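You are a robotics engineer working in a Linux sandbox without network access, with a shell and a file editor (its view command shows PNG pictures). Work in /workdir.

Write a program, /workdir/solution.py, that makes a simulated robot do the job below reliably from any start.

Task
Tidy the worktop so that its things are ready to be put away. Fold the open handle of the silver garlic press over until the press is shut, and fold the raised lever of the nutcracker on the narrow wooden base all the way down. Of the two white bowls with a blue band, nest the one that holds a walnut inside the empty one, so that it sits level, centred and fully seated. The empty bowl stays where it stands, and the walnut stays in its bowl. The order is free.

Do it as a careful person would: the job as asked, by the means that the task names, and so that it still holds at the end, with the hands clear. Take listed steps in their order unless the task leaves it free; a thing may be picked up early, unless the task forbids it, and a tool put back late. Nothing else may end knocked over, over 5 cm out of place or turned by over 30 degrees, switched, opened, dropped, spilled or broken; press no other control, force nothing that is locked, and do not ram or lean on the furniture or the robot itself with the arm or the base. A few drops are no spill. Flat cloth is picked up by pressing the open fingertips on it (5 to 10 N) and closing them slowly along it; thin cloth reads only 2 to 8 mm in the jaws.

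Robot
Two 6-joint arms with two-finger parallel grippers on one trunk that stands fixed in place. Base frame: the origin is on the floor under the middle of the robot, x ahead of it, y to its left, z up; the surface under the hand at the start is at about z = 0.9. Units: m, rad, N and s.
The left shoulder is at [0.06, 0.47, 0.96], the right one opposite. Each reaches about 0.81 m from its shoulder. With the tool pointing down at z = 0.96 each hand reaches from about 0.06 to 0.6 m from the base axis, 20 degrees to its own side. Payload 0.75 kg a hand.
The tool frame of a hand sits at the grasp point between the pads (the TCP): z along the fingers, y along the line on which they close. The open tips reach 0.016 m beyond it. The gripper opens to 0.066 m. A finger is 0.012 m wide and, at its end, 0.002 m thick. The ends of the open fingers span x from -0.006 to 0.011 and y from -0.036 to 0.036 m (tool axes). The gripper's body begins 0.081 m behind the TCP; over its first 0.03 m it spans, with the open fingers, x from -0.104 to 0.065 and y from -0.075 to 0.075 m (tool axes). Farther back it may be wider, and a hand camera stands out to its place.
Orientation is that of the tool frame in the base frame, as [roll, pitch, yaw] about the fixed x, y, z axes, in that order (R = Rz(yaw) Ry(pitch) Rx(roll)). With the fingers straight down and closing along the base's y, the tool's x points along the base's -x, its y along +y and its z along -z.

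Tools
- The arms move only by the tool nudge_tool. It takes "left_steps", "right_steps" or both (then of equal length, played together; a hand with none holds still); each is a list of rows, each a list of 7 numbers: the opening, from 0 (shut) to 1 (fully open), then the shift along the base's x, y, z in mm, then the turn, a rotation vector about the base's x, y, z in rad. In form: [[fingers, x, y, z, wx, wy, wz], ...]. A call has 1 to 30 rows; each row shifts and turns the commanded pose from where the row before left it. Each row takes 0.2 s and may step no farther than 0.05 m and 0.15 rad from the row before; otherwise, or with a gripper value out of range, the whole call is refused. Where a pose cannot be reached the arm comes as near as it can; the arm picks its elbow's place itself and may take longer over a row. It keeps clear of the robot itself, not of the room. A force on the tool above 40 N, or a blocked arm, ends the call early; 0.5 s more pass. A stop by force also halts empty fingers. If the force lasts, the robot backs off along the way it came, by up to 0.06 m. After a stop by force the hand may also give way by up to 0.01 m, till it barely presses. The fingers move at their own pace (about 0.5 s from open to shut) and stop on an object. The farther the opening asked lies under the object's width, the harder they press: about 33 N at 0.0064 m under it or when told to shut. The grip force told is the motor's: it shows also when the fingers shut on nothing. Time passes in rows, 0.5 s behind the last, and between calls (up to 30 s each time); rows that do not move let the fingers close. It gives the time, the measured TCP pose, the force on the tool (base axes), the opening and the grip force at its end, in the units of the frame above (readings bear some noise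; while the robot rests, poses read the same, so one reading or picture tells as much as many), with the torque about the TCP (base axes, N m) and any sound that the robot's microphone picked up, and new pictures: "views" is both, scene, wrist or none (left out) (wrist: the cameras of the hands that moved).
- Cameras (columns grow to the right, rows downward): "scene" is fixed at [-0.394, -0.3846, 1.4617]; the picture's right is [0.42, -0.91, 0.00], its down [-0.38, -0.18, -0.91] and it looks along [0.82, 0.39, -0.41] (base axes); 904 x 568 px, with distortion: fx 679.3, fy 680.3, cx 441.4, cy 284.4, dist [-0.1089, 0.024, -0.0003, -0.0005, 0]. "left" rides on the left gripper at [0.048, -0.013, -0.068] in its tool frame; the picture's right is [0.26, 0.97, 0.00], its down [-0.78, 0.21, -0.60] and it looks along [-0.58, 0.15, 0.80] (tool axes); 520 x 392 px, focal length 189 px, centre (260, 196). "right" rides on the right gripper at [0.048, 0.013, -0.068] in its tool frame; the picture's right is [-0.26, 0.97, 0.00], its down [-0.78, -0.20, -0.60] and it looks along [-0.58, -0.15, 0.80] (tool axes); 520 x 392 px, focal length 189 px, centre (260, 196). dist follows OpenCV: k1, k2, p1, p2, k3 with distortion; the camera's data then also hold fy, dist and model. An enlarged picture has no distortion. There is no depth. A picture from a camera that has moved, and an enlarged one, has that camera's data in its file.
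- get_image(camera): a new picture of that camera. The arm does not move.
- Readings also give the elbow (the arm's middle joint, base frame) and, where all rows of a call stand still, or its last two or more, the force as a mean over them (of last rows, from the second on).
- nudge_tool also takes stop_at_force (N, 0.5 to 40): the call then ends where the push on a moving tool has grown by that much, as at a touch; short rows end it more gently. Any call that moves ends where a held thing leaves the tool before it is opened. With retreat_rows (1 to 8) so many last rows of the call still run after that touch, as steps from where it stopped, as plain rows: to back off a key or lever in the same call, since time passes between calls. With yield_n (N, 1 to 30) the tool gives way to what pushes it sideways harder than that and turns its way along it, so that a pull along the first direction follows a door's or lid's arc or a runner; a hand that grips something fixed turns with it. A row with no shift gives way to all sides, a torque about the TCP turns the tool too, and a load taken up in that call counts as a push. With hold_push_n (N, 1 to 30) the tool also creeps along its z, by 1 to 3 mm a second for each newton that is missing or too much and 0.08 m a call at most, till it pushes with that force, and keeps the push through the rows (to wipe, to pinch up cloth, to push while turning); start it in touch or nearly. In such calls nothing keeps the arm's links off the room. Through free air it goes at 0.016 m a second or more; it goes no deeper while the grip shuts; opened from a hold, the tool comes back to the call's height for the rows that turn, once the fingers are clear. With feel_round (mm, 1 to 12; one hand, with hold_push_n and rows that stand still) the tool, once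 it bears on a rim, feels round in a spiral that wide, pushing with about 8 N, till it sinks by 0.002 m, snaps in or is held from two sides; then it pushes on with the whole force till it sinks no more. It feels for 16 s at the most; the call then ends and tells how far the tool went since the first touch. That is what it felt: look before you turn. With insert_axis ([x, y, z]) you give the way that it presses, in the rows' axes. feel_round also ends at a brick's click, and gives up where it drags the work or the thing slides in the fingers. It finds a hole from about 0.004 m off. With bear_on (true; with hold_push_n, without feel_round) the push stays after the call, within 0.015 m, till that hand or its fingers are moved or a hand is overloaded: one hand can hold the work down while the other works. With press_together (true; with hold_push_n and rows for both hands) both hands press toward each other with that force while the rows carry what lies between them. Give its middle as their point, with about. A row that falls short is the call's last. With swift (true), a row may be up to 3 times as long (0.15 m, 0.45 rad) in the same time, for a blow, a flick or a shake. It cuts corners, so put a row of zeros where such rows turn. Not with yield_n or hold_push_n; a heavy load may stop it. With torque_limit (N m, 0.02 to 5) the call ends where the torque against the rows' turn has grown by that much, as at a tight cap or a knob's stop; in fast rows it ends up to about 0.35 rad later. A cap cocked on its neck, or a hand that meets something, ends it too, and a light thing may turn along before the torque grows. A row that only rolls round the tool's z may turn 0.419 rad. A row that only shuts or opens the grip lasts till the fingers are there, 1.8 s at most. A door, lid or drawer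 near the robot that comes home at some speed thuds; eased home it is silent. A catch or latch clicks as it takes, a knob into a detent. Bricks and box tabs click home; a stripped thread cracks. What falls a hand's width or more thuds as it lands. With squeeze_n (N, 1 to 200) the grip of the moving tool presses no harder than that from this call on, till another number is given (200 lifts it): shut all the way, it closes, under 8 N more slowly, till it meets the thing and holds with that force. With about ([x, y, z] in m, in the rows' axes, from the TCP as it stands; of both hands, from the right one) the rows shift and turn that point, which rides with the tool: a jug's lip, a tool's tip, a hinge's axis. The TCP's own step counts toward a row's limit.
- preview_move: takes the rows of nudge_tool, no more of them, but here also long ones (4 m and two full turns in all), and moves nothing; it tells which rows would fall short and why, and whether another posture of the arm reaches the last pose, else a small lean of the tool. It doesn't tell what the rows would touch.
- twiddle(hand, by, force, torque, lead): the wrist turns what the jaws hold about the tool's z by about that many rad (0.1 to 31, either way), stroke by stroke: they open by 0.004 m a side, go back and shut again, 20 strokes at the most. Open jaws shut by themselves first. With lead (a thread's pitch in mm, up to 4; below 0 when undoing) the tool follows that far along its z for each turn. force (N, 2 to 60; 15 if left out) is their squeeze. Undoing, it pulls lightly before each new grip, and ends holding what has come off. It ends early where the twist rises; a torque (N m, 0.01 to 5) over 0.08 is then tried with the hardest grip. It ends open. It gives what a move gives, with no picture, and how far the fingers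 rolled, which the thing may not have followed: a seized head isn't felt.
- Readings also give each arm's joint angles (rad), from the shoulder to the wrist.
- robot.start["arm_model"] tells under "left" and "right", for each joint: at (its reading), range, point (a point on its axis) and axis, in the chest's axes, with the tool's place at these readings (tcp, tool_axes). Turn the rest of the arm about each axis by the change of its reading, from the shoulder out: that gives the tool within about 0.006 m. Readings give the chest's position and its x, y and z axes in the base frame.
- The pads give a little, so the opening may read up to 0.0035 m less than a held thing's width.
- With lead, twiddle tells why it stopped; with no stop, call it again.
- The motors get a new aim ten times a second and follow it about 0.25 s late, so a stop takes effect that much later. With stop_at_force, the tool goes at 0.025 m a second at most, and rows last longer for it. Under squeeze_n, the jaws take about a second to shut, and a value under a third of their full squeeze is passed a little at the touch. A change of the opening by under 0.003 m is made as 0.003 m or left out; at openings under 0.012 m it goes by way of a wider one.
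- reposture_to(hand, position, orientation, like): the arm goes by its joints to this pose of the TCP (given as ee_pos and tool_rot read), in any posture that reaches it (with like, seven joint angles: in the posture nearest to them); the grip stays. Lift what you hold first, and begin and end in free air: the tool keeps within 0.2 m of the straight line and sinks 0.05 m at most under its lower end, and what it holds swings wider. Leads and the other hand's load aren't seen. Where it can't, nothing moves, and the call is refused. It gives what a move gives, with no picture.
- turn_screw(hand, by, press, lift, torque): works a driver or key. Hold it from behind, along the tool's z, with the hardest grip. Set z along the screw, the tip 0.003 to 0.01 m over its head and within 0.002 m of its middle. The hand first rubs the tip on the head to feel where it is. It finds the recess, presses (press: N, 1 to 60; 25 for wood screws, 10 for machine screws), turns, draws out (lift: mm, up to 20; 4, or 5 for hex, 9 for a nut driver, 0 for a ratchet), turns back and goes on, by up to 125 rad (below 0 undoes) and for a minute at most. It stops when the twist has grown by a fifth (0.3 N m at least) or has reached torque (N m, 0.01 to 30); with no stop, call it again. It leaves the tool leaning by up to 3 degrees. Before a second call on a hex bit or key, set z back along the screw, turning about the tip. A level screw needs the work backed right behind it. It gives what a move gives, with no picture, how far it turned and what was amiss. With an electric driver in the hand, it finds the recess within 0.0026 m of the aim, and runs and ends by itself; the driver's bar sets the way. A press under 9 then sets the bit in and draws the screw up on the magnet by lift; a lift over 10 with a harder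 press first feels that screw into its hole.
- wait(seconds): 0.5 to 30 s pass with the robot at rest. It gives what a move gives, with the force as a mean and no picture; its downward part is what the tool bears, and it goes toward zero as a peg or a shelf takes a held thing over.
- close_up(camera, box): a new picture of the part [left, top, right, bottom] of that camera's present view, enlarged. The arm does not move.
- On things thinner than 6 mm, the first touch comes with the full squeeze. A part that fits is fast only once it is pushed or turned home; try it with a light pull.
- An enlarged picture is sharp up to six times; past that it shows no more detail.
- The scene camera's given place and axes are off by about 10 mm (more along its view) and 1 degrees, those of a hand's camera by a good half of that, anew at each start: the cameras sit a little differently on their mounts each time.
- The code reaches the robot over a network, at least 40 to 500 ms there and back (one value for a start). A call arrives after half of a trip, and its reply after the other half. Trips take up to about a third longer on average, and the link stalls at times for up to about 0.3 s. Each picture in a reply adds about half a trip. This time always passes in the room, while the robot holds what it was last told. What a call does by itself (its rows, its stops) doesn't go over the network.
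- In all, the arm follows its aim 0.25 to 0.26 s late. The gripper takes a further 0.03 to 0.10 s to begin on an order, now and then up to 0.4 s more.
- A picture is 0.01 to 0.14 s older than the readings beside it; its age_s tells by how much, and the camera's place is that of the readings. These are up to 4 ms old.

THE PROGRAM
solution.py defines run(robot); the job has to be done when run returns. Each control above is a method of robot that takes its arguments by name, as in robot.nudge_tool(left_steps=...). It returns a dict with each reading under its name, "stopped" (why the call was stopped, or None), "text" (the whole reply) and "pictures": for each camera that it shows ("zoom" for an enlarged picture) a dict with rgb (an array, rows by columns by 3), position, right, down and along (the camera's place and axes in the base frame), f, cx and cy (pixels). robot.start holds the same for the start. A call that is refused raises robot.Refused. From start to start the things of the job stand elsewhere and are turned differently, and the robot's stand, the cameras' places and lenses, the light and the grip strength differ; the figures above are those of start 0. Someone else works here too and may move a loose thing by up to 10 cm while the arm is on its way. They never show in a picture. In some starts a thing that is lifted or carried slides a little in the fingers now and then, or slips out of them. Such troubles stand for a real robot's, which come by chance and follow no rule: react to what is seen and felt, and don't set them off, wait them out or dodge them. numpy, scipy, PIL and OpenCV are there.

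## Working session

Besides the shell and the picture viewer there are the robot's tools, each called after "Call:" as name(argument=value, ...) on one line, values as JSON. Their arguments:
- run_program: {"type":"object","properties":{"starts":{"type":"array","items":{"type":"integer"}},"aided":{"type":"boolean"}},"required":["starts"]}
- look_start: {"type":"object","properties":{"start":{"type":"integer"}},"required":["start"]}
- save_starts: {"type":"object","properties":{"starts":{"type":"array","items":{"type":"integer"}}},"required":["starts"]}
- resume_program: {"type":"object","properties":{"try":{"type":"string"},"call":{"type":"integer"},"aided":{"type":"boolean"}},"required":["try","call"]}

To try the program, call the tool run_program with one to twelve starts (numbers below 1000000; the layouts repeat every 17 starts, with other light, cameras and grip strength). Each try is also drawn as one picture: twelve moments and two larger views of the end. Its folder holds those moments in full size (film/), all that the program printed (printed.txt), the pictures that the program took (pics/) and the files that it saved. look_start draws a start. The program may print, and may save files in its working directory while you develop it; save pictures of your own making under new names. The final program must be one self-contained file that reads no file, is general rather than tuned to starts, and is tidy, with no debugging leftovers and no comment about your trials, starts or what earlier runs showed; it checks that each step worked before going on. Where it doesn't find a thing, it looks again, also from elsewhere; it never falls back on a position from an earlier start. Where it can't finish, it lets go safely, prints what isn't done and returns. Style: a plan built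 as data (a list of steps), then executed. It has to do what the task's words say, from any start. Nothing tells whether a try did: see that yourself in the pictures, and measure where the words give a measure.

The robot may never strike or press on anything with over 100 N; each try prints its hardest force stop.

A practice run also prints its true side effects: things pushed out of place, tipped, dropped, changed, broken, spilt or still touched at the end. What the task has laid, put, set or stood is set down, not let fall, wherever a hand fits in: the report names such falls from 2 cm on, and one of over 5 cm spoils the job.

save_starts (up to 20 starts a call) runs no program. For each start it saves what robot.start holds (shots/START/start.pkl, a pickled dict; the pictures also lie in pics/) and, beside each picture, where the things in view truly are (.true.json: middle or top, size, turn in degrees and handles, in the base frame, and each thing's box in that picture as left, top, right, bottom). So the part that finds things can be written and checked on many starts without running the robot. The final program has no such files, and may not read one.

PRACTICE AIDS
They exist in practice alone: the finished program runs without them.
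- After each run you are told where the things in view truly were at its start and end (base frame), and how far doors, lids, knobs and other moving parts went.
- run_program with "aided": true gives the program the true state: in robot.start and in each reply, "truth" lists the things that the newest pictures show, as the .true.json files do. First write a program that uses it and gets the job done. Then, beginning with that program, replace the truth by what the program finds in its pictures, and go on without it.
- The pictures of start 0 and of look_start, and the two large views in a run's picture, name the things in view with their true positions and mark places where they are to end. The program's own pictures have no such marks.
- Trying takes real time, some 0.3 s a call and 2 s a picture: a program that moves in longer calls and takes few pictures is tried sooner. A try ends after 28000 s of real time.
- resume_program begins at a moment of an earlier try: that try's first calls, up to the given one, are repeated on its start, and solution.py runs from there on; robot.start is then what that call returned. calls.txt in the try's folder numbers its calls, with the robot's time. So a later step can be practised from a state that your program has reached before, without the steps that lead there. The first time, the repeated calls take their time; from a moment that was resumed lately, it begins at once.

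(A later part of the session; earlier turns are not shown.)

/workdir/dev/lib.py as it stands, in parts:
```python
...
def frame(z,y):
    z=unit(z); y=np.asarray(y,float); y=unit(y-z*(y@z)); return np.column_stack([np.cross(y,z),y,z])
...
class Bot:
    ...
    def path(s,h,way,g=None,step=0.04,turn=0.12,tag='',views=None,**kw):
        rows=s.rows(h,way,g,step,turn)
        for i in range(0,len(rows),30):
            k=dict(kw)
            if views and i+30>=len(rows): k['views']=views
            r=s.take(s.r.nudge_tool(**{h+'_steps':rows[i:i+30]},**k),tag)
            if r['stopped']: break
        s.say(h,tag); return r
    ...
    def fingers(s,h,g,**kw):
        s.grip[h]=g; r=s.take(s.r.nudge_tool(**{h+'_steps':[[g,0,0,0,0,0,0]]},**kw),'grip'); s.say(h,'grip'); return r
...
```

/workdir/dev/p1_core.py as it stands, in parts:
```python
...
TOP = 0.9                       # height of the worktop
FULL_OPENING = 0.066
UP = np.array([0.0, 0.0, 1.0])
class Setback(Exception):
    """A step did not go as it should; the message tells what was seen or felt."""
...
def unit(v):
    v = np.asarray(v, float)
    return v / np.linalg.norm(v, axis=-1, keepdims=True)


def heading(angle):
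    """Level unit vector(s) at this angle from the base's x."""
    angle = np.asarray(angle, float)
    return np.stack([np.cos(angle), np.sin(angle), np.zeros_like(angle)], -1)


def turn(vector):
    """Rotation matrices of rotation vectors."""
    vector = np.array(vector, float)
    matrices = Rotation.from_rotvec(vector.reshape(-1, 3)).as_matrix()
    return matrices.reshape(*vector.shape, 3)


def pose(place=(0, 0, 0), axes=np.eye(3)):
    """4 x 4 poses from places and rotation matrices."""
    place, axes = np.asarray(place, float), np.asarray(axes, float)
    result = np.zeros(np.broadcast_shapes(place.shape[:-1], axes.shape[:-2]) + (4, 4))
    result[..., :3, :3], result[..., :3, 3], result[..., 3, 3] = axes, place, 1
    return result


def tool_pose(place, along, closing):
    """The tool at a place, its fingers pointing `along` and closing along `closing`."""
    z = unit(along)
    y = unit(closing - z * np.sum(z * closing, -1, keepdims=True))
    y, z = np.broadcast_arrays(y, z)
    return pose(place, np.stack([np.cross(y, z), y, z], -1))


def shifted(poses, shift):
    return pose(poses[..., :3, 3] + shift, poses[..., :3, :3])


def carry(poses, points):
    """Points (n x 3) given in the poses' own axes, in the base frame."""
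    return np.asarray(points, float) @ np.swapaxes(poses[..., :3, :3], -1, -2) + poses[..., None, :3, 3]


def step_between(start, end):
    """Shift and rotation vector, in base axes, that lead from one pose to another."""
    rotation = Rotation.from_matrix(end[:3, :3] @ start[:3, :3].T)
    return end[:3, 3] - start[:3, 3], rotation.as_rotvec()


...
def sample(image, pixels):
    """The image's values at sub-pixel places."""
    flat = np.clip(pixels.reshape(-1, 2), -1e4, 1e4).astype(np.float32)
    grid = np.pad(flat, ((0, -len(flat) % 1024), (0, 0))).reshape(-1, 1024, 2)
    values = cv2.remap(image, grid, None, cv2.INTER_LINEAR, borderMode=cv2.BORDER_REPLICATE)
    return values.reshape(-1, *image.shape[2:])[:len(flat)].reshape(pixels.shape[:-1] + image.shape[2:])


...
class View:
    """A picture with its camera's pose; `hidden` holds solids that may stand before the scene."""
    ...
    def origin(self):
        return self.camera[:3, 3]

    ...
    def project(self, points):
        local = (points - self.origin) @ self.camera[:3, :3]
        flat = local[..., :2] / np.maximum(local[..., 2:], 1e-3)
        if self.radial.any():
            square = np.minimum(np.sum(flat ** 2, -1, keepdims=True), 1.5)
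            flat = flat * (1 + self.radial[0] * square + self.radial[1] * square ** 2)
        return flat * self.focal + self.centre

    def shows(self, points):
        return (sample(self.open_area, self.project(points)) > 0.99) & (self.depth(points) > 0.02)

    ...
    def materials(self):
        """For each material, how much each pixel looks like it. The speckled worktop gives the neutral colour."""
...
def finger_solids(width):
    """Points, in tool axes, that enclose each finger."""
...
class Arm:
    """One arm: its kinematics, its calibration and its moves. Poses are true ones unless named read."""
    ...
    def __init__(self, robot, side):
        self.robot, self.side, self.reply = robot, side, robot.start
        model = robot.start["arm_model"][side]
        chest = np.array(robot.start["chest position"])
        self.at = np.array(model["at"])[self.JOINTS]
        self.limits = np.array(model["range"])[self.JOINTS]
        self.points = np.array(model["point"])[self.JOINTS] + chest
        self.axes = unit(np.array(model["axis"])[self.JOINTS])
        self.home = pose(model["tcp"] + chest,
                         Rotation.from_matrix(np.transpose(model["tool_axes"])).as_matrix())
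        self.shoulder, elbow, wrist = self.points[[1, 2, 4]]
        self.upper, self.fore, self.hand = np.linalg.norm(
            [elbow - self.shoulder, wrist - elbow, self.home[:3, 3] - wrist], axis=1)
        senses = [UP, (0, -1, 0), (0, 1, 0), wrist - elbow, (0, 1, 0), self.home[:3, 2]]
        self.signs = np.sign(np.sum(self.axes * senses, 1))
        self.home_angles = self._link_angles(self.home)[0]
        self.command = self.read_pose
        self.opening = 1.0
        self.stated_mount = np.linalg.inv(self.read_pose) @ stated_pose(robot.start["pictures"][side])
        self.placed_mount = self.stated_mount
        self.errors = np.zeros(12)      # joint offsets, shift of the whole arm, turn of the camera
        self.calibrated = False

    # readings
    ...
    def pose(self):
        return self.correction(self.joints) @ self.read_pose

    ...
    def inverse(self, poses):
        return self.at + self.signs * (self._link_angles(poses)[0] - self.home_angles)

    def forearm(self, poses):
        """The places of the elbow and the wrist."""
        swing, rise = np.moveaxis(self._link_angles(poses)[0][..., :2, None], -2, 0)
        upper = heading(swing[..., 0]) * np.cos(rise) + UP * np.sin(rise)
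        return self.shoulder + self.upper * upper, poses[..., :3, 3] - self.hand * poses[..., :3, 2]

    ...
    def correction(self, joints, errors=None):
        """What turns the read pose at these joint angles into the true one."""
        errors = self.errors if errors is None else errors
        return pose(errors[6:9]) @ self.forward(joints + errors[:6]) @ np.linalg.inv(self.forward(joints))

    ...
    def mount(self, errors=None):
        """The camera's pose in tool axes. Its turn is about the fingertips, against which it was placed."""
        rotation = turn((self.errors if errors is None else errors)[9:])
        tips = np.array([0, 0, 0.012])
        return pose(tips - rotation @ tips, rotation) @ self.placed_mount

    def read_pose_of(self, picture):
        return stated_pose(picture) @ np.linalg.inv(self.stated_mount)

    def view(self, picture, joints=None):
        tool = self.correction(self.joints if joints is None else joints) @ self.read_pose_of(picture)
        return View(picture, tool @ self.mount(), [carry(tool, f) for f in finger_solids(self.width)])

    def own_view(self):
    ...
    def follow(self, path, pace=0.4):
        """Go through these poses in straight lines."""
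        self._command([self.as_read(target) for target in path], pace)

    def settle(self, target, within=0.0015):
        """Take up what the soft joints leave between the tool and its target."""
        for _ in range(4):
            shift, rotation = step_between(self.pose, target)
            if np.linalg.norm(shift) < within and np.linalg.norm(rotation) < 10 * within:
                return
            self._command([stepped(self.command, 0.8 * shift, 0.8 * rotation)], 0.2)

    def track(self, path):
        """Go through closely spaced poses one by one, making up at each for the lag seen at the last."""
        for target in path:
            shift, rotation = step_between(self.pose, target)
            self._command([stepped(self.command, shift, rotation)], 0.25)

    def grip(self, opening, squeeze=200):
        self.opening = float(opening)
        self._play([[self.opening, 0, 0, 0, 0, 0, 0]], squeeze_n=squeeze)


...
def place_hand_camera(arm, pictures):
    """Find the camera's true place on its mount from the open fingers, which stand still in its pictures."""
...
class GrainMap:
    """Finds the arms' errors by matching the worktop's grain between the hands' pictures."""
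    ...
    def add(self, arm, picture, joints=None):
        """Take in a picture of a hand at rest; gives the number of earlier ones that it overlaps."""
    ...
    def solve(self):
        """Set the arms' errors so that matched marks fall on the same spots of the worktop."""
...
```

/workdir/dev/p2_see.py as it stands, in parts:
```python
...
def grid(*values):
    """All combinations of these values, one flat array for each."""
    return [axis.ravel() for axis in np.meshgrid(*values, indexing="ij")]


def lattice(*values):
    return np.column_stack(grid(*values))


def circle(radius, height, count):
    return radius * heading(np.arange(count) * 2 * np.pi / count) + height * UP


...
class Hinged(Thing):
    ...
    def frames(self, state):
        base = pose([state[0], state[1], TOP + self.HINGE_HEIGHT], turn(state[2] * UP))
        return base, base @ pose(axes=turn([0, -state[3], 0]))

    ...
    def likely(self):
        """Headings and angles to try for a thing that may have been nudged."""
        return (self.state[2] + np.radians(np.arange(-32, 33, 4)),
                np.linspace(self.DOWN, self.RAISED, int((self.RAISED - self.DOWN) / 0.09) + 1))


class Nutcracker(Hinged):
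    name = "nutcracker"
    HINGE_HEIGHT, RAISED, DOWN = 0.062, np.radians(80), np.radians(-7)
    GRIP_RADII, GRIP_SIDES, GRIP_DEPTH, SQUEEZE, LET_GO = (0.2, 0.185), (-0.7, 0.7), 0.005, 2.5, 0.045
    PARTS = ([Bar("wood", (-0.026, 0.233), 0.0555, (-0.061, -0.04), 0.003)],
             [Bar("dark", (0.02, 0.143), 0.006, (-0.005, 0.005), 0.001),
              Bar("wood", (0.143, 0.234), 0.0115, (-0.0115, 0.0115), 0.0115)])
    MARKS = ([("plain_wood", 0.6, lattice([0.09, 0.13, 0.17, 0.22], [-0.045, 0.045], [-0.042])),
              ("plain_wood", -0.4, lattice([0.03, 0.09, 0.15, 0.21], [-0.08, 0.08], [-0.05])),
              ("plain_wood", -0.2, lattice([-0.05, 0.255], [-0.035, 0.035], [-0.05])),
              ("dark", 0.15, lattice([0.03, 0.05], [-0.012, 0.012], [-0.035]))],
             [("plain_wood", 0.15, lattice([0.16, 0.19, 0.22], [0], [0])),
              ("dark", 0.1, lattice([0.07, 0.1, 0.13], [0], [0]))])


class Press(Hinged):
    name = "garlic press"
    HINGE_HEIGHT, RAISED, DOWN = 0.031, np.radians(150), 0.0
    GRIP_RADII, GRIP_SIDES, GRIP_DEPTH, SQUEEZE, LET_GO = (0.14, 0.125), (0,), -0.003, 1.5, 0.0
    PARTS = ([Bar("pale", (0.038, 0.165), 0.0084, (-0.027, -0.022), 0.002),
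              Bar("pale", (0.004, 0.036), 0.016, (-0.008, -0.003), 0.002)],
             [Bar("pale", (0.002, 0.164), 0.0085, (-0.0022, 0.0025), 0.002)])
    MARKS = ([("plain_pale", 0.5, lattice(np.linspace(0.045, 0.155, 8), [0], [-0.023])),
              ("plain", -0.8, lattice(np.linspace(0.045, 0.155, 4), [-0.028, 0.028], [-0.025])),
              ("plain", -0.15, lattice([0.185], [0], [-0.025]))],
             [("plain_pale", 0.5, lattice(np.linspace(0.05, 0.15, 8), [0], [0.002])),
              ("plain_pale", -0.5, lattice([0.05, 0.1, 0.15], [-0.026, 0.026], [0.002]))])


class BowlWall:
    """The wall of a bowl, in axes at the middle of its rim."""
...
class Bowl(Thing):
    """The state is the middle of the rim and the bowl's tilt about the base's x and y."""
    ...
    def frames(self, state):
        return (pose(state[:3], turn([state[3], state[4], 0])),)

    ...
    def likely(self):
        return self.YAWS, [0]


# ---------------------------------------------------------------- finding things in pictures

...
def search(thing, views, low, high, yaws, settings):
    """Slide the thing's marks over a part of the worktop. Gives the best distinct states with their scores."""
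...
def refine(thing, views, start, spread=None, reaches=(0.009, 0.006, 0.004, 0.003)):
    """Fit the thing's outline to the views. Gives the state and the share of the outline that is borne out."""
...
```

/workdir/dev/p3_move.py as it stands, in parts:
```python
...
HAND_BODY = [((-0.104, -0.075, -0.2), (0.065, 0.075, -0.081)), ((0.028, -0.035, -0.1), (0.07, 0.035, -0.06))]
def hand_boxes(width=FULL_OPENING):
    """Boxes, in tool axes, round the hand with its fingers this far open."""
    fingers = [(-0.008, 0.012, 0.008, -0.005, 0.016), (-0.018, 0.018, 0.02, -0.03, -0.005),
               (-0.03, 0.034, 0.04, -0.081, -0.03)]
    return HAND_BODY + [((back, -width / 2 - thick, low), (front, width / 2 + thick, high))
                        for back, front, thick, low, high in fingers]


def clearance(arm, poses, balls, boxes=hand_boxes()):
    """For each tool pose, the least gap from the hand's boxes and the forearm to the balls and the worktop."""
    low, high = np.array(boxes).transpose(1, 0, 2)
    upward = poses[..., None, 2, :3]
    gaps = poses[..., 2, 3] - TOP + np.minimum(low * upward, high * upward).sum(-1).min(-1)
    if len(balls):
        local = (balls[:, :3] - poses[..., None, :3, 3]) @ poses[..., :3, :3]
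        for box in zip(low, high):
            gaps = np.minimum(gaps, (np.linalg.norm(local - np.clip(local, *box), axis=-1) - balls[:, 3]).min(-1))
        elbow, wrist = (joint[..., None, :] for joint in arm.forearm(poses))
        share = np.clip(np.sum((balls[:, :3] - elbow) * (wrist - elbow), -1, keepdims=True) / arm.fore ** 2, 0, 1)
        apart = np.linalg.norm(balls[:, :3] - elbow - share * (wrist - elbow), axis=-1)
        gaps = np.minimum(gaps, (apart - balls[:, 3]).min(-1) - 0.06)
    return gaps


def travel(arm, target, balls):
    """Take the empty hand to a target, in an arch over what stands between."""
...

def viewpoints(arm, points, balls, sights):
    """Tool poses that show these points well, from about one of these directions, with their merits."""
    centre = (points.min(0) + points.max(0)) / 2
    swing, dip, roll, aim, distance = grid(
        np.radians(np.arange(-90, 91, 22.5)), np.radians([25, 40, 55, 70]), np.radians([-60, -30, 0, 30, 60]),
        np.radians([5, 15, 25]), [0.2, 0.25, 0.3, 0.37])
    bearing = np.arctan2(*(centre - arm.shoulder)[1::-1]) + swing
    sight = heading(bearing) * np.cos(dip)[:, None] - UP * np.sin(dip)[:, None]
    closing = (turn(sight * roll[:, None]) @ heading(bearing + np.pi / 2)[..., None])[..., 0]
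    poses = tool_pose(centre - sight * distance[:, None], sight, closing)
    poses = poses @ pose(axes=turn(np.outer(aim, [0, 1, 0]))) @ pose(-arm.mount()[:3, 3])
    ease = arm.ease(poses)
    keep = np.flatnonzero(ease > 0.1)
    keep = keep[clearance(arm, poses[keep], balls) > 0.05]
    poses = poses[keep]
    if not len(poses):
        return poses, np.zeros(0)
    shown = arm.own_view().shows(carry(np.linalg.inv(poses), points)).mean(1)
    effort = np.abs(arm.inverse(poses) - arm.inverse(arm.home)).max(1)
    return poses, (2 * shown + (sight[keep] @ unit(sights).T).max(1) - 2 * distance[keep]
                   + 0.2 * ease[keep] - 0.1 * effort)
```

View /workdir/m.png

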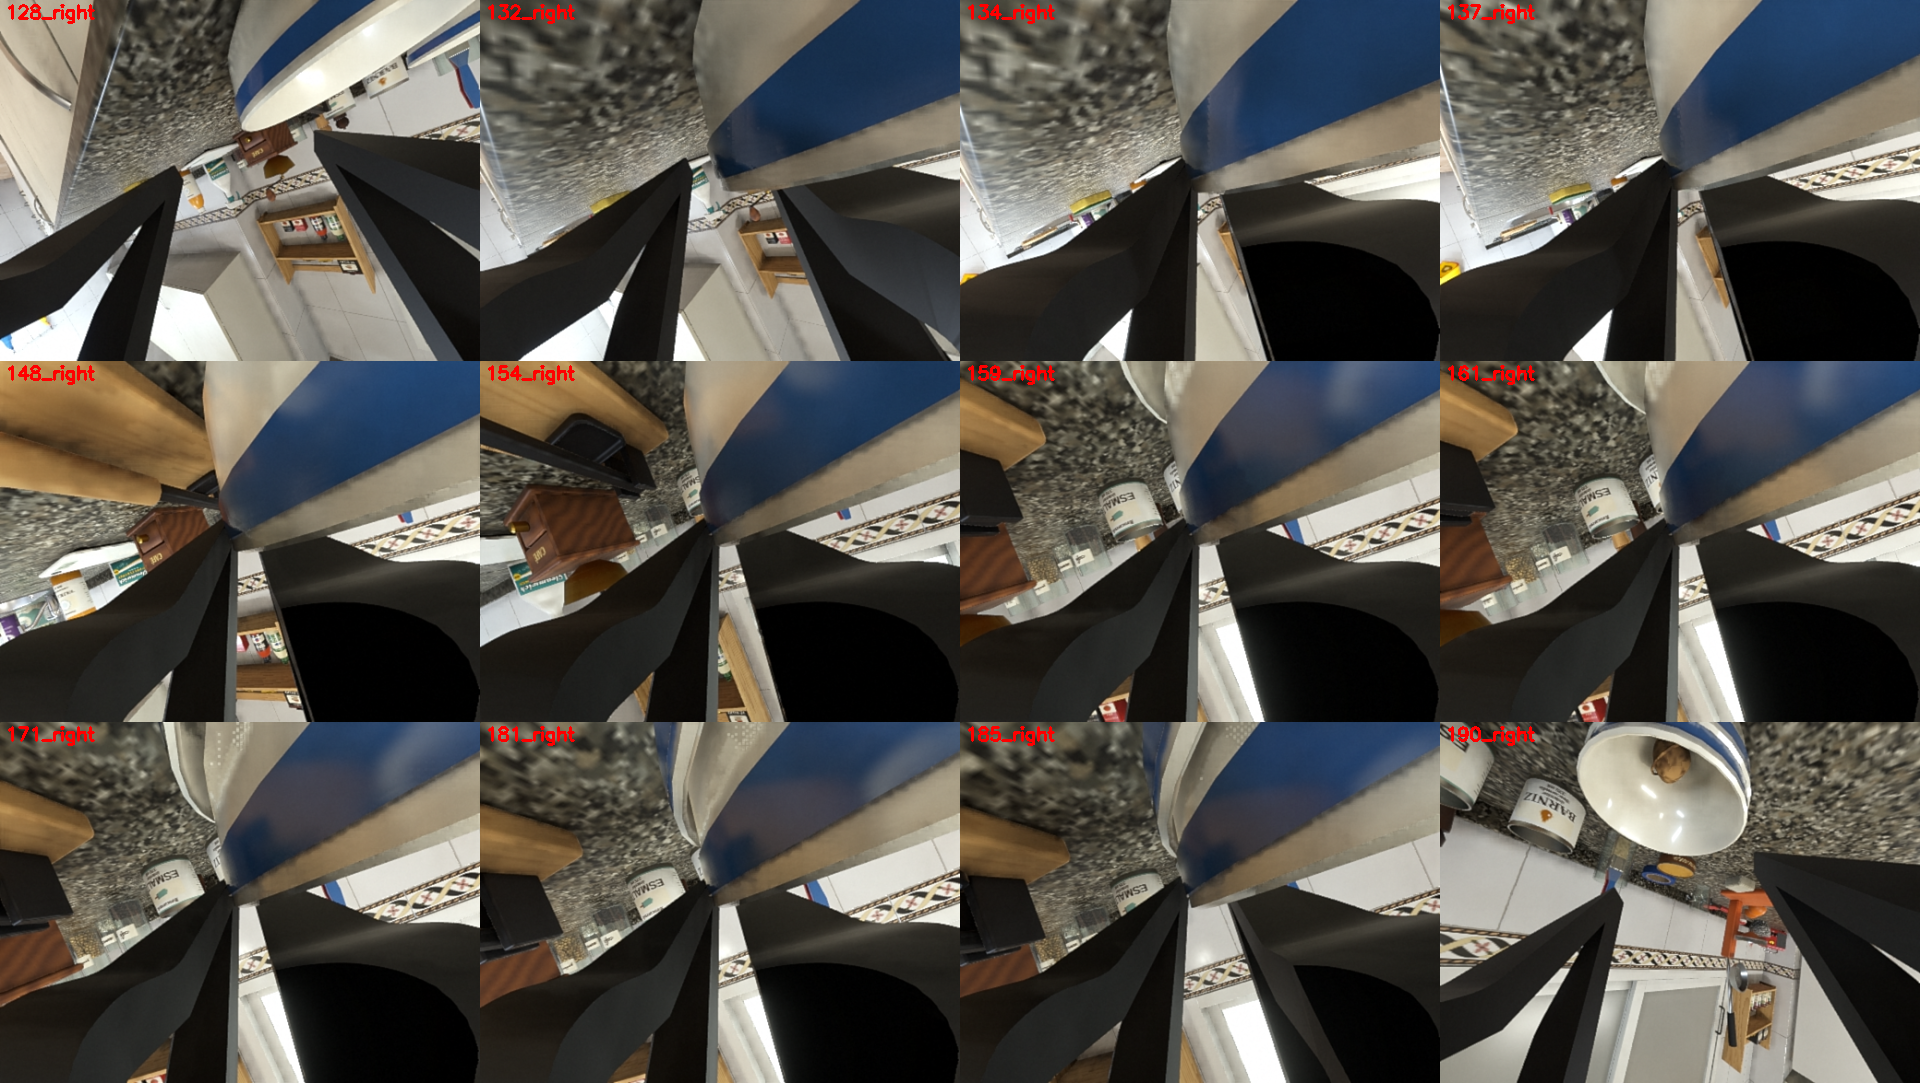

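```bash
cd /workdir; cat dev/plans.py dev/ds.py dev/ov.py
```

```text
import sys,pickle,json,time; sys.path.insert(0,'/workdir/dev')
from p4_job import *
import p4_job
np.set_printoptions(precision=2,suppress=True,linewidth=170)
E=[(.631,-.101),(.669,-.145),(.655,-.052),(.511,.035),(.64,-.103),(.509,-.003),(.592,.149),(.651,.14),(.51,-.02),(.64,.06),(.57,-.06),(.61,-.11),(.575,.15),(.52,.02),(.61,.145),(.569,.036),(.687,.086)]
def world(k):
    class R: start=pickle.load(open(f'/workdir/shots/{k}/start.pkl','rb'))
    T=json.load(open(f'/workdir/shots/{k}/pics/000_scene.true.json'))['things']; B=np.array([t for t in T if t['name']=='bowl' and 'centre' in t][0]['centre'][:2])
    top=Worktop(R); top.full.state=np.r_[B,.971,0,0]; top.empty.state=np.r_[E[k],.971,0,0]
    top.nutcracker.state=np.r_[B+[.306,-.065],np.pi,Nutcracker.RAISED]; top.press.state=np.r_[B+[.063,.3],np.pi/2,Press.RAISED]
    return top
if __name__=='__main__':
  for k in range(17):
    top=world(k); t=time.time(); print(k,end=' ')
    for th in(top.nutcracker,top.press):
        try: a,w=plan_fold(top,th); print(a.side[0],w[1][:3,2],w[-2][:3,2],'%.2f'%a.ease(w).min(),end=' | ')
        except Setback as e: print('NONE',end=' | ')
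        th.state[3]=th.DOWN
    p=plan_carry(top,top.empty.state[:3]+[0,0,.02],SLANTS); print(p and (p[0].side[0],np.r_[p[3][:2]],p[3][2]),'%.1f'%(time.time()-t))
import sys,pickle,glob,os; sys.path.insert(0,'/workdir/dev')
from p1_core import *
def load(d,ViewCls=None,survey_only=False):
    start,data=pickle.load(open(d+'/data.pkl','rb'))
    class R: pass
    R.start=start; arms={h:Arm(R,h) for h in('left','right')}; c=d+('/cal_s.pkl' if survey_only else '/cal.pkl')
    if not os.path.exists(c):
        g=GrainMap(list(arms.values()))
        for h,a in arms.items():
            place_hand_camera(a,[p for s,p,r,t in data if s==h and t=='survey'])
            for s,p,a.reply,t in [x for x in data if x[0]==h and (x[3]=='survey' or not survey_only)]: g.add(a,p); g.solve()
        pickle.dump({h:(a.placed_mount,a.errors) for h,a in arms.items()},open(c,'wb'))
    for h,v in pickle.load(open(c,'rb')).items(): arms[h].placed_mount,arms[h].errors=v
    V=[]
    for s,p,r,t in data:
        arms[s].reply=r; v=arms[s].view(p); v.tag,v.side=t,s; V.append(v)
    T=start['truth']; T=T if isinstance(T,list) else T['things']
    B=np.array([t for t in T if t['name']=='bowl' and 'centre' in t][0]['centre'])*[1,1,0]
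    return arms,V,dict(B=B,N=B+[.306,-.065,.962],G=B+[.063,.3,.931])
RUNS=sorted(os.path.dirname(f) for f in glob.glob('/workdir/runs/00[89]_*/data.pkl'))
if __name__=='__main__':
    np.set_printoptions(precision=2,suppress=True,linewidth=160)
    for d in RUNS:
        A,V,T=load(d); A2,V2,_=load(d,survey_only=True)
        print(d[-3:],[np.r_[np.degrees(a.errors[:6]),a.errors[6:9]*1000].round(1) for a in A.values()])
        print('   survey-only diff mm',np.array([np.linalg.norm(a.origin-b.origin)*1000 for a,b in zip(V,V2) if a.tag!='survey']).round(1))
from p2_see import *
def overlay(v,things,k=3,crop=True,pad=20):
    im=cv2.resize(np.ascontiguousarray(v.rgb[:,:,::-1]),None,fx=k,fy=k,interpolation=cv2.INTER_CUBIC); U=[]
    for th,st in things:
        for fr,parts in zip(th.frames(st),th.PARTS):
            eye=(v.origin-fr[:3,3])@fr[:3,:3]
            for part in parts:
                for m,p,d,i in part.edges(eye):
                    if len(p):
                        P=carry(fr,p); u=v.project(P[v.shows(P)]); U.append(u)
                        for a in u*k+(k-1)/2: cv2.circle(im,tuple(a.round().astype(int)),1,(0,0,255),-1)
    U=np.vstack(U) if U else []
    if crop and len(U):
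        lo=np.maximum(U.min(0)-pad,0).astype(int)*k; hi=(U.max(0)+pad).astype(int)*k; im=im[lo[1]:hi[1],lo[0]:hi[0]]
    return im
```

```bash
cd /workdir; cp dev/p4_job.py dev/old_p4.py
python3 - <<'E'
import re
s=open('dev/p2_see.py').read()
s=s.replace("    GRIP_RADII, GRIP_SIDES, GRIP_DEPTH, SQUEEZE, LET_GO = (0.2, 0.185), (-0.7, 0.7), 0.005, 2.5, 0.045\n","    FORK_RADII, FORK_WIDTH, LET_GO = (0.2, 0.185), 0.029, 0.05\n")
s=s.replace("    GRIP_RADII, GRIP_SIDES, GRIP_DEPTH, SQUEEZE, LET_GO = (0.14, 0.125), (0,), -0.003, 1.5, 0.0\n","    FORK_RADII, FORK_WIDTH, LET_GO = (0.13, 0.115), 0.022, 0.045\n")
open('dev/p2_see.py','w').write(s)
s=open('dev/p1_core.py').read()
s=s.replace("        self.calibrated = False\n","")
s=s.replace('''    def view(self, picture, joints=None):
        tool = self.correction(self.joints if joints is None else joints) @ self.read_pose_of(picture)
        return View(picture, tool @ self.mount(), [carry(tool, f) for f in finger_solids(self.width)])
''','''    def view(self, picture, joints=None, hidden=()):
        tool = self.correction(self.joints if joints is None else joints) @ self.read_pose_of(picture)
        return View(picture, tool @ self.mount(), [*(carry(tool, f) for f in finger_solids(self.width)), *hidden])
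''')
open('dev/p1_core.py','w').write(s)
s=open('dev/p3_move.py').read()
s=s.replace('''def clearance(''','''def arm_balls(arm, poses):
    """Balls that stand for the hand and the forearm at these tool poses."""
    hand = carry(poses, [(0, 0, -0.005), (0, 0, -0.05), (-0.02, 0, -0.115), (-0.02, 0, -0.17)])
    centres = np.concatenate([hand, np.linspace(*arm.forearm(poses), 6, axis=-2)], -2).reshape(-1, 3)
    return np.column_stack([centres, np.resize([0.025, 0.06, 0.1, 0.09] + [0.05] * 6, len(centres))])


def clearance(''',1)
s=s.replace('''def viewpoints(arm, points, balls, sights):
    """Tool poses that show these points well, from about one of these directions, with their merits."""
''','''def blocked(eyes, points, balls):
    """For each eye, the share of the points that lie behind one of the balls."""
    sights = points - eyes[:, None]
    centres = balls[:, :3] - eyes[:, None]
    along = unit(sights) @ np.swapaxes(centres, 1, 2)
    hit = np.sum(centres ** 2, -1)[:, None] - along ** 2 < balls[:, 3] ** 2
    return np.any(hit & (along > 0) & (along < np.linalg.norm(sights, axis=-1, keepdims=True)), -1).mean(1)


def viewpoints(arm, points, balls, sights, screens=np.zeros((0, 4))):
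    """Tool poses that show these points well past the screens, from about one of these directions, with merits."""
''')
s=s.replace('''    effort = np.abs''','''    shown -= blocked((poses @ arm.mount())[:, :3, 3], points, screens)
    effort = np.abs''')
open('dev/p3_move.py','w').write(s)
E
cat > dev/p4_job.py <<'E'
from p3_move import *  # build: drop


# ---------------------------------------------------------------- the worktop as the robot knows it

class Worktop:
    """The arms, the things of the job, and the ways of looking at them."""

    # Poses near the robot from which each hand surveys the worktop: x, y to its own side, z,
    # then the turn toward the middle and the forward tilt in degrees.
    SURVEY = [(0.32, 0.36, 1.15, 25, 15), (0.33, 0.24, 1.11, 65, 5), (0.37, 0.2, 1.15, 45, 35),
              (0.39, 0.12, 1.16, 0, 35), (0.35, 0.18, 1.13, -20, 5)]
    AREA = (0.15, -0.6), (0.85, 0.6)

    def __init__(self, robot):
        self.robot = robot
        self.arms = [Arm(robot, "left"), Arm(robot, "right")]
        self.grain = GrainMap(self.arms)
        self.nutcracker, self.press = Nutcracker(), Press()
        self.full, self.empty = Bowl("bowl with the walnut"), Bowl("empty bowl")
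        self.things = [self.nutcracker, self.press, self.full, self.empty]

    def other(self, arm):
        return self.arms[1 - self.arms.index(arm)]

    def nearest_arm(self, thing):
        return min(self.arms, key=lambda arm: np.linalg.norm(thing.state[:2] - arm.shoulder[:2]))

    def balls(self, *left_out):
        return np.vstack([np.zeros((0, 4))] + [thing.balls() for thing in self.things
                                               if thing.state is not None and thing not in left_out])

    def picture(self, arm):
        return self.robot.get_image(camera=arm.side)["pictures"][arm.side]

    def view(self, arm):
        """A new view from an empty hand, which also sharpens that arm's calibration."""
        picture = self.picture(arm)
        self.grain.add(arm, picture)
        self.grain.solve()
        return arm.view(picture)

    def go(self, arm, target):
        """Take an empty hand to a pose, round the things and the other arm."""
        other = self.other(arm)
        travel(arm, target, np.vstack([self.balls(), arm_balls(other, other.pose)]))

    def park(self, arm):
        if np.linalg.norm(arm.pose[:3, 3] - arm.home[:3, 3]) > 0.05:
            self.go(arm, arm.home)

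    def survey(self):
        """Calibrate both arms and find the things."""
        shots = []
        for arm in self.arms:
            side = np.sign(arm.shoulder[1])
            self.park(self.other(arm))
            own = [(self.picture(arm), arm.joints)]
            for x, y, z, inward, tilt in self.SURVEY:
                axes = turn(-side * np.radians(inward) * UP) @ turn([0, -np.radians(tilt), 0]) @ np.diag([-1, 1, -1])
                self.go(arm, pose([x, side * y, z], axes))
                own.append((self.picture(arm), arm.joints))
            place_hand_camera(arm, [picture for picture, _ in own])
            if sum(self.grain.add(arm, *shot) for shot in own) < 4:
                raise Setback(f"the {arm.side} camera shows too little of the worktop")
            self.grain.solve()
            shots += [(arm, *shot) for shot in own]
        views = [arm.view(picture, joints) for arm, picture, joints in shots]
        for thing in (self.nutcracker, self.press):
            thing.state = recognise(thing, views, *self.AREA, thing.YAWS, [thing.RAISED])[0]
        bowls = recognise(self.full, views, *self.AREA, Bowl.YAWS, [0])[:2]
        self.empty.state, self.full.state = sorted(bowls, key=lambda state: walnut_share(views, state))
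        log("walnut", [walnut_share(views, state) for state in bowls])

    def relocate(self, thing, view):
        """Find a thing anew near where it was."""
        found = recognise(thing, [view], thing.state[:2] - 0.13, thing.state[:2] + 0.13, *thing.likely())
        if found:
            thing.state = found[0]
        return bool(found)

    def look(self, arm, thing, sights):
        """Look at a thing from about one of these directions, and from elsewhere if it is not made out."""
        self.park(self.other(arm))
        poses, merits = viewpoints(arm, thing.balls()[:, :3], self.balls(), sights, self.balls(thing))
        for _ in range(min(3, len(poses))):
            target = poses[merits.argmax()]
            self.go(arm, target)
            view = self.view(arm)
            if self.relocate(thing, view):
                return view
            merits -= np.linalg.norm(poses[:, :3, 3] - target[:3, 3], axis=1) < 0.08
        raise Setback(f"the {thing.name} is not where it was")

    def confirm(self, thing, view):
        """Make sure that a thing is still where it was."""
        state, share = refine(thing, [view], thing.state, thing.SPREAD / 4)
        moved = np.linalg.norm(thing.balls(state) - thing.balls(), axis=1).mean()
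        log("confirm", thing.name, state, thing.state, f"share {share:.2f} moved {moved * 1000:.1f}")
        if share < 0.4 or moved > 0.008:
            raise Setback(f"the {thing.name} no longer shows where it was")


def recognise(thing, views, low, high, yaws, settings):
    """States at which the views bear out both the thing's marks and its outline, the best first."""
    found = []
    for score, state in search(thing, views, low, high, yaws, settings):
        if score > 0.35:
            state, share = refine(thing, views, state)
            log(f"   {thing.name} score {score:.2f} share {share:.2f}", state)
            if share > 0.5:
                found.append((score + share, state))
    return [state for _, state in sorted(found, key=lambda entry: -entry[0])]


def walnut_share(views, bowl):
    """How much of the bowl's bottom looks brown, in the view that shows it best."""
    spots = bowl[:3] + np.vstack([circle(radius, -0.045, 8) for radius in (0.006, 0.016, 0.026)])
    shares = [0.0]
    for view in views:
        at_rim = spots + (view.origin - spots) * 0.045 / (view.origin[2] - spots[:, 2:])
        seen = view.shows(spots) & (np.linalg.norm(at_rim - bowl[:3], axis=1) < 0.06)
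        shares.append(np.mean(seen * sample(view.materials["brown"], view.project(spots))))
    return max(shares)


def way_ease(arm, ways):
    """The least ease along each way; below 0 also where a joint would have to jump."""
    jumps = np.abs(np.diff(arm.inverse(ways), axis=-2)).max((-1, -2))
    return np.minimum(arm.ease(ways).min(-1), 4 * (1 - jumps))


def best_way(top, ways, penalty, gap):
    """The arm and the index of the way that is best within reach and clear of things, or None."""
    best, merit = None, -5
    for arm in top.arms:
        ease = way_ease(arm, ways)
        order = np.argsort(penalty - ease)
        order = order[ease[order] > 0]
        for first in range(0, len(order), 50):
            some = order[first:first + 50]
            if ease[some[0]] - penalty[some[0]] <= merit:
                break
            gaps = gap(arm, ways[some])
            merits = np.where(gaps > 0.01, ease[some] - penalty[some] - 30 * np.maximum(0.03 - gaps, 0), -np.inf)
            if merits.max() > merit:
                best, merit = (arm, some[merits.argmax()]), merits.max()
                INFO[:] = ease[best[1]], gaps[merits.argmax()]  # build: drop
    return best


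# ---------------------------------------------------------------- folding a handle

STAND_OFF = 0.07


def plan_fold(top, thing):
    """The arm and the tool poses that lead the handle round its hinge, lying loose between the fingers.

    The fingers come at a slant from the side, so that one is before the handle and one behind it.
    """
    angles = np.linspace(thing.state[3], thing.DOWN + thing.LET_GO, int((thing.state[3] - thing.DOWN) / 0.08) + 3)
    shares = np.linspace(0, 1, len(angles))
    handles = np.array([thing.frames([*thing.state[:3], angle])[1] for angle in angles])
    first, last, side, radius, sense = (values[:, None] for values in grid(
        np.radians(np.arange(0, 171, 10)), np.radians(np.arange(40, 141, 10)), np.radians([-50, -40, 40, 50]),
        thing.FORK_RADII, [1, -1]))
    slants = first + (last - first) * shares - angles
    along = -np.stack(np.broadcast_arrays(np.cos(side) * np.cos(slants), np.sin(side),
                                          np.cos(side) * np.sin(slants)), -1)
    depths = np.interp(angles - thing.DOWN, [0.1, 0.35], [-0.003, 0.008])[:, None]
    ways = handles @ tool_pose(radius[..., None] * [1, 0, 0] + depths * along, along,
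                               sense[..., None] * np.cross([1, 0, 0], along))
    ways = np.concatenate([ways[:, :1] @ pose([0, 0, -STAND_OFF]), ways, ways[:, -1:] @ pose([0, 0, -0.06])], 1)
    penalty = (0.15 * np.abs(slants[:, -1] - slants[:, 0]) + 8 * (radius.max() - radius[:, 0])
               + 10 * (np.abs(slants).max(1) > 2) + 0.5 * np.abs(slants[:, -1] - 1.5) - 0.5 * np.abs(side[:, 0]))

    def gap(arm, some):
        steps = np.linspace(0, len(angles) - 1, 7).astype(int)
        own = [clearance(arm, some[:, k + 1], thing.balls([*thing.state[:3], angles[k]]), HAND_BODY) for k in steps]
        others = clearance(arm, some[:, [0, *steps + 1, -1]], top.balls(thing), hand_boxes(0.03)).min(1)
        return np.min([*own, others + 0.01], 0)

    plan = best_way(top, ways, penalty, gap)
    if plan is None:
        raise Setback(f"neither arm can swing the {thing.name}'s handle")
    return plan[0], ways[plan[1]]


def look_at_handle(top, arm, thing):
    across = heading(thing.state[2] + np.pi / 2)
    top.look(arm, thing, [across - UP, -across - UP])


def fold(top, thing):
    """Lead the handle down."""
    look_at_handle(top, plan_fold(top, thing)[0], thing)
    arm, way = plan_fold(top, thing)
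    log(arm.side, way[1][:3, 2:].T, way[-2][:3, 2:].T, INFO)
    top.park(top.other(arm))
    top.go(arm, way[0])
    arm.settle(way[0], 0.004)
    top.confirm(thing, top.view(arm))
    try:
        arm.grip((thing.FORK_WIDTH + 0.02) / FULL_OPENING)
        arm.follow([way[1]])
        arm.settle(way[1], 0.002)
        top.confirm(thing, arm.view(top.picture(arm)))
        arm.grip(thing.FORK_WIDTH / FULL_OPENING)
        trace = []
        for k, target in enumerate(way[2:-1]):
            arm.track([target])
            trace.append(round(np.linalg.norm(step_between(arm.pose, target)[0]) * 1000))
            if k % 6 == 5:
                top.picture(arm)
        log(trace, arm.width)
        top.picture(arm)
        thing.state[3] = thing.DOWN
    finally:
        arm.track([arm.pose @ pose([0, 0, -distance]) for distance in (0.015, 0.03, 0.06)])
        arm.grip(1)
    look_at_handle(top, arm, thing)
    log("end", np.degrees(thing.state[3]))


# ---------------------------------------------------------------- nesting the bowls

NEST_RISE = 0.018       # from rim to rim, fully seated
SLANTS = np.radians([-50, -40, -30, -15, 15, 30, 40, 50])


def rim_grasps(azimuth, slant):
    """Tool poses, in a bowl's axes, that pinch its rim; slanted along the rim, the camera is on the low side."""
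    outward = heading(azimuth)
    normal = outward * np.cos(BowlWall.LEAN) - UP * np.sin(BowlWall.LEAN)
    down = -UP * np.cos(BowlWall.LEAN) - outward * np.sin(BowlWall.LEAN)
    along = down * np.cos(slant)[..., None] + np.cross(UP, outward) * np.sin(slant)[..., None]
    pinch = 0.068 * outward + down * (0.007 - 0.003 * np.abs(np.sin(slant)))[..., None]
    return tool_pose(pinch - 0.008 * along, along, -np.sign(slant)[..., None] * normal)


def carry_places(start, end, balls):
    """Places of the rim's middle on a low way from start to end, lifted only over what is in between."""
    count = int(np.linalg.norm((end - start)[:2]) / 0.025) + 2
    places = np.linspace(start, end, count)
    places[:, 2] = TOP + BowlWall.HEIGHT + 0.02
    wall = BowlWall().balls()
    for place in places:
        while (np.linalg.norm((place + wall[:, :3])[:, None] - balls[:, :3], axis=-1)
               - wall[:, 3:] - balls[:, 3]).min() < 0.016:
            place[2] += 0.005
    apart = np.linalg.norm(places[:, None, :2] - places[:, :2], axis=-1)
    places[:, 2] = (places[:, 2] - 0.8 * apart).max(1)
    return places


def plan_carry(top, start, goal):
    """The arm, its grasp in the bowl's axes, and the bowl's poses on the way to above the goal; or None."""
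    places = carry_places(start, goal, top.balls(top.full))
    first, swing, slant = grid(np.radians(np.arange(0, 360, 10)), np.radians(np.arange(-90, 91, 15)), SLANTS)
    grasps = rim_grasps(first, slant)
    shares = np.concatenate([[0, 0], np.linspace(0, 1, len(places)), [1, 1]])
    bowls = pose(np.vstack([start + 0.06 * UP, start, places, goal, goal + 0.05 * UP]),
                 turn(np.outer(swing, shares)[..., None] * UP))
    penalty = 0.1 * np.abs(swing) + 1.5 * np.abs(slant)

    def gap(arm, some):
        return np.minimum(clearance(arm, some, top.balls(top.full, top.empty), hand_boxes(0.035)),
                          clearance(arm, some, top.empty.balls(), HAND_BODY)).min(1)

    plan = best_way(top, bowls @ grasps[:, None], penalty, gap)
    if plan:  # build: drop
        INFO.append(np.degrees([first[plan[1]], swing[plan[1]], slant[plan[1]]]))  # build: drop
    return plan and (plan[0], grasps[plan[1]], bowls[plan[1], 2:-2])


def hand_solids(arm):
    """Points that enclose the parts of a hand, in the base frame."""
    boxes = [lattice(*zip(low, high)) for low, high in HAND_BODY]
    return [carry(arm.pose, solid) for solid in finger_solids(arm.width) + boxes]


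def watch(top, arm, grasp):
    """See both bowls from the other hand. Gives the grasp as it now is, in the held bowl's axes."""
    watcher = top.other(arm)
    picture = top.picture(watcher)
    expected = arm.pose @ np.linalg.inv(grasp)
    start = np.append(expected[:3, 3], np.cross(UP, expected[:3, 2])[:2])
    state, share = refine(top.full, [watcher.view(picture, hidden=hand_solids(arm))], start)
    held = top.full.frames(state)[0]
    wall = carry(held, np.vstack([circle(r, z, 16) for r, z in [(0.072, 0), (0.069, -0.016), (0.064, -0.035), (0.04, -0.071)]]))
    wall = wall[wall[:, 2] > top.empty.state[2]]
    lower, lower_share = refine(top.empty, [watcher.view(picture, hidden=[*hand_solids(arm), wall])], top.empty.state,
                                [0.005, 0.005, 0.0005, 0.001, 0.001])
    log("watch", state, "vs expected", (state - start)[:3] * 1000, np.degrees(state - start)[3:], f"{share:.2f} w {arm.width}",
        "empty", lower[:3], f"{lower_share:.2f}", "rel", (state - lower)[:3] * 1000)
    if lower_share > 0.5:
        top.empty.state = lower
    if share < 0.5:
        return grasp
    top.full.state = state
    seen = pose(state[:3], turn(np.cross(expected[:3, 2], held[:3, 2])) @ expected[:3, :3])
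    return np.linalg.inv(seen) @ arm.pose


def own(top, arm, grasp):
    view = arm.view(top.picture(arm))
    expected = arm.pose @ np.linalg.inv(grasp)
    start = np.append(expected[:3, 3], np.cross(UP, expected[:3, 2])[:2])
    state, share = refine(top.full, [view], start, [0.003, 0.003, 0.003, 0.05, 0.05])
    log("own", (state - start)[:3] * 1000, np.degrees(state - start)[3:], f"{share:.2f} w {arm.width}")


def nest(top):
    arm = plan_carry(top, top.full.state[:3], top.empty.state[:3] + NEST_RISE * UP)[0]
    watcher = top.other(arm)
    top.look(arm, top.full, [unit(top.full.state[:3] - arm.shoulder) - UP])
    goal = top.empty.state[:3] + NEST_RISE * UP
    arm, grasp, way = plan_carry(top, top.full.state[:3], goal)
    log(arm.side, INFO)
    watcher = top.other(arm)
    pick = pose(top.full.state[:3]) @ grasp
    top.go(arm, shifted(pick, 0.06 * UP))
    seated = pose(goal, way[-1][:3, :3]) @ grasp
    swept = arm_balls(arm, np.array([pick, *(way @ grasp)[::2], way[-1] @ grasp, seated, shifted(seated, 0.05 * UP)]))
    points = np.vstack([circle(0.07, rise, 12) + goal for rise in (-0.035, 0, 0.07)])
    poses, merits = viewpoints(watcher, points, np.vstack([top.balls(), swept]),
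                               heading(np.arange(0, 6.3, 0.2)) - 0.6 * UP, np.vstack([arm_balls(arm, seated), top.balls(top.full, top.empty)]))
    top.go(watcher, poses[merits.argmax()])
    if not top.relocate(top.empty, top.view(watcher)):
        raise Setback("no empty bowl")
    arm.settle(shifted(pick, 0.06 * UP), 0.004)
    top.confirm(top.full, top.view(arm))
    arm.grip(0.45)
    arm.follow([pick])
    arm.settle(pick, 0.002)
    own(top, arm, grasp)
    arm.grip(0)
    own(top, arm, grasp)
    for k, target in enumerate(way):
        arm.track([target @ grasp])
        if k % 4 == 0:
            own(top, arm, grasp)
    grasp = watch(top, arm, grasp)
    for rise in (0.06, 0.045, 0.032, 0.022, 0.014, 0.008, 0.004, 0.0, -0.002, -0.003):
        target = pose(top.empty.state[:3] + (NEST_RISE + rise) * UP, way[-1][:3, :3]) @ grasp
        arm.track([target])
        grasp = watch(top, arm, grasp)
        if top.full.state[2] - top.empty.state[2] < NEST_RISE + 0.002:
            break
    own(top, arm, grasp)
    arm.grip(0.22)
    watch(top, arm, grasp)
    lean = unit(UP + 0.2 * unit((arm.pose[:3, 3] - goal) * [1, 1, 0]))
    arm.track([shifted(arm.pose, distance * lean) for distance in (0.012, 0.025, 0.05)])
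    arm.grip(1)
    watch(top, arm, np.linalg.inv(pose(top.empty.state[:3] + NEST_RISE * UP)) @ arm.pose)


INFO = []  # build: drop
def log(*words):  # build: drop
    print(*words)  # build: drop
E
sed -i 's/p=plan_carry.*/p=plan_carry(top,top.full.state[:3],top.empty.state[:3]+[0,0,.018]); print(p and (p[0].side[0],np.r_[INFO[:2]],INFO[2]),"%.1f"%(time.time()-t))/; s/.%.2f.%a.ease(w).min()/np.r_[INFO[:2]]/' dev/plans.py; python3 dev/plans.py
```

```text
0 r [ 0.32  0.77 -0.56] [ 0.11  0.77 -0.63] [1.   0.03] | l [ 0.77 -0.41 -0.49] [ 0.77 -0.   -0.64] [1.   0.02] | ('r', array([1.  , 0.04]), array([220., -60., -40.])) 1.6
1 r [ 0.63  0.77 -0.11] [ 0.11  0.77 -0.63] [0.99 0.03] | l [ 0.64 -0.49 -0.59] [ 0.64 -0.13 -0.75] [0.82 0.02] | ('r', array([0.77, 0.04]), array([260.,   0.,  40.])) 1.5
2 r [ 0.56  0.77 -0.32] [ 0.11  0.77 -0.63] [1.   0.03] | l [ 0.77 -0.41 -0.49] [ 0.77 -0.   -0.64] [0.84 0.02] | ('r', array([0.57, 0.03]), array([170., -15., -50.])) 1.2
3 r [ 0.41  0.77 -0.49] [ 0.11  0.77 -0.63] [1.   0.03] | l [ 0.77 -0.41 -0.49] [ 0.77 -0.   -0.64] [1.   0.02] | ('r', array([0.98, 0.04]), array([200., -15., -40.])) 1.2
4 r [ 0.56  0.77 -0.32] [ 0.11  0.77 -0.63] [1.   0.03] | l [ 0.77 -0.41 -0.49] [ 0.77 -0.   -0.64] [0.95 0.02] | ('r', array([0.85, 0.03]), array([260.,   0.,  40.])) 1.2
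5 r [ 0.41  0.77 -0.49] [ 0.11  0.77 -0.63] [1.   0.03] | l [ 0.77 -0.32 -0.56] [ 0.77 -0.   -0.64] [1.   0.02] | ('r', array([1.  , 0.05]), array([170.,   0., -30.])) 1.2
6 r [ 0.6   0.77 -0.22] [ 0.11  0.77 -0.63] [1.   0.03] | l [ 0.77  0.49 -0.41] [ 0.77  0.11 -0.63] [0.94 0.02] | ('l', array([1.  , 0.05]), array([ 90.,   0., -30.])) 1.3
7 r [ 0.56  0.77 -0.32] [ 0.11  0.77 -0.63] [1.   0.03] | l [ 0.77 -0.32 -0.56] [ 0.77 -0.   -0.64] [0.93 0.02] | ('l', array([1.  , 0.03]), array([170.,  15.,  50.])) 1.8
8 r [ 0.41  0.77 -0.49] [ 0.11  0.77 -0.63] [1.   0.03] | l [ 0.77 -0.22 -0.6 ] [ 0.77 -0.   -0.64] [0.95 0.02] | ('r', array([1.  , 0.05]), array([180.,   0., -30.])) 1.7
9 r [ 0.41  0.77 -0.49] [ 0.11  0.77 -0.63] [1.   0.03] | l [ 0.64  0.49 -0.59] [ 0.64 -0.   -0.77] [0.72 0.02] | ('l', array([0.95, 0.03]), array([ 90.,   0., -50.])) 1.9
10 r [ 0.63  0.77 -0.11] [ 0.11  0.77 -0.63] [0.99 0.03] | l [ 0.64 -0.49 -0.59] [ 0.64 -0.13 -0.75] [0.85 0.01] | ('r', array([0.94, 0.05]), array([260.,   0.,  30.])) 1.6
11 r [ 0.41  0.77 -0.49] [ 0.11  0.77 -0.63] [1.   0.03] | l [ 0.77 -0.41 -0.49] [ 0.77 -0.   -0.64] [1.   0.02] | ('r', array([0.88, 0.05]), array([170.,   0., -30.])) 1.7
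12 r [ 0.41  0.77 -0.49] [ 0.11  0.77 -0.63] [1.   0.03] | l [ 0.77 -0.22 -0.6 ] [ 0.77 -0.   -0.64] [0.93 0.02] | ('l', array([1.  , 0.04]), array([ 60.,   0., -40.])) 1.3
13 r [ 0.41  0.77 -0.49] [ 0.11  0.77 -0.63] [1.   0.03] | l [ 0.77 -0.32 -0.56] [ 0.77 -0.   -0.64] [1.   0.02] | ('r', array([1.  , 0.04]), array([270.,   0.,  40.])) 1.1
14 r [ 0.49  0.77 -0.41] [ 0.11  0.77 -0.63] [1.   0.03] | l [ 0.77 -0.32 -0.56] [ 0.77 -0.   -0.64] [1.   0.02] | ('l', array([0.83, 0.04]), array([170.,   0.,  40.])) 1.3
15 r [ 0.56  0.77 -0.32] [ 0.11  0.77 -0.63] [1.   0.03] | l [ 0.77 -0.32 -0.56] [ 0.77 -0.   -0.64] [0.93 0.02] | ('l', array([1.  , 0.03]), array([170.,   0.,  50.])) 0.9
16 r [ 0.49  0.77 -0.41] [ 0.11  0.77 -0.63] [1.   0.03] | l [ 0.77  0.49 -0.41] [ 0.77  0.11 -0.63] [0.74 0.02] | ('l', array([0.38, 0.03]), array([ 90.,   0., -50.])) 1.0
```

```bash
cd /workdir; cat > solution.py <<'E'
import sys; sys.path.insert(0,'/workdir/dev')
from p4_job import *
import p4_job, traceback
np.set_printoptions(precision=3,suppress=True,linewidth=170)
LOG=open('log.txt','w')
def log(*a): print(*a,file=LOG,flush=True)
p4_job.log=log
def run(robot):
    top=Worktop(robot); top.survey()
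    for job in (lambda: fold(top,top.nutcracker), lambda: fold(top,top.press), lambda: nest(top)):
        try: job()
        except Setback as e:
            log('SETBACK',e); print('SETBACK',e)
            for a in top.arms:
                a.grip(1); a.follow([shifted(a.pose,[-.02,0,.04])])
    for a in top.arms: top.park(a)
E
```

```text
(no output)
```

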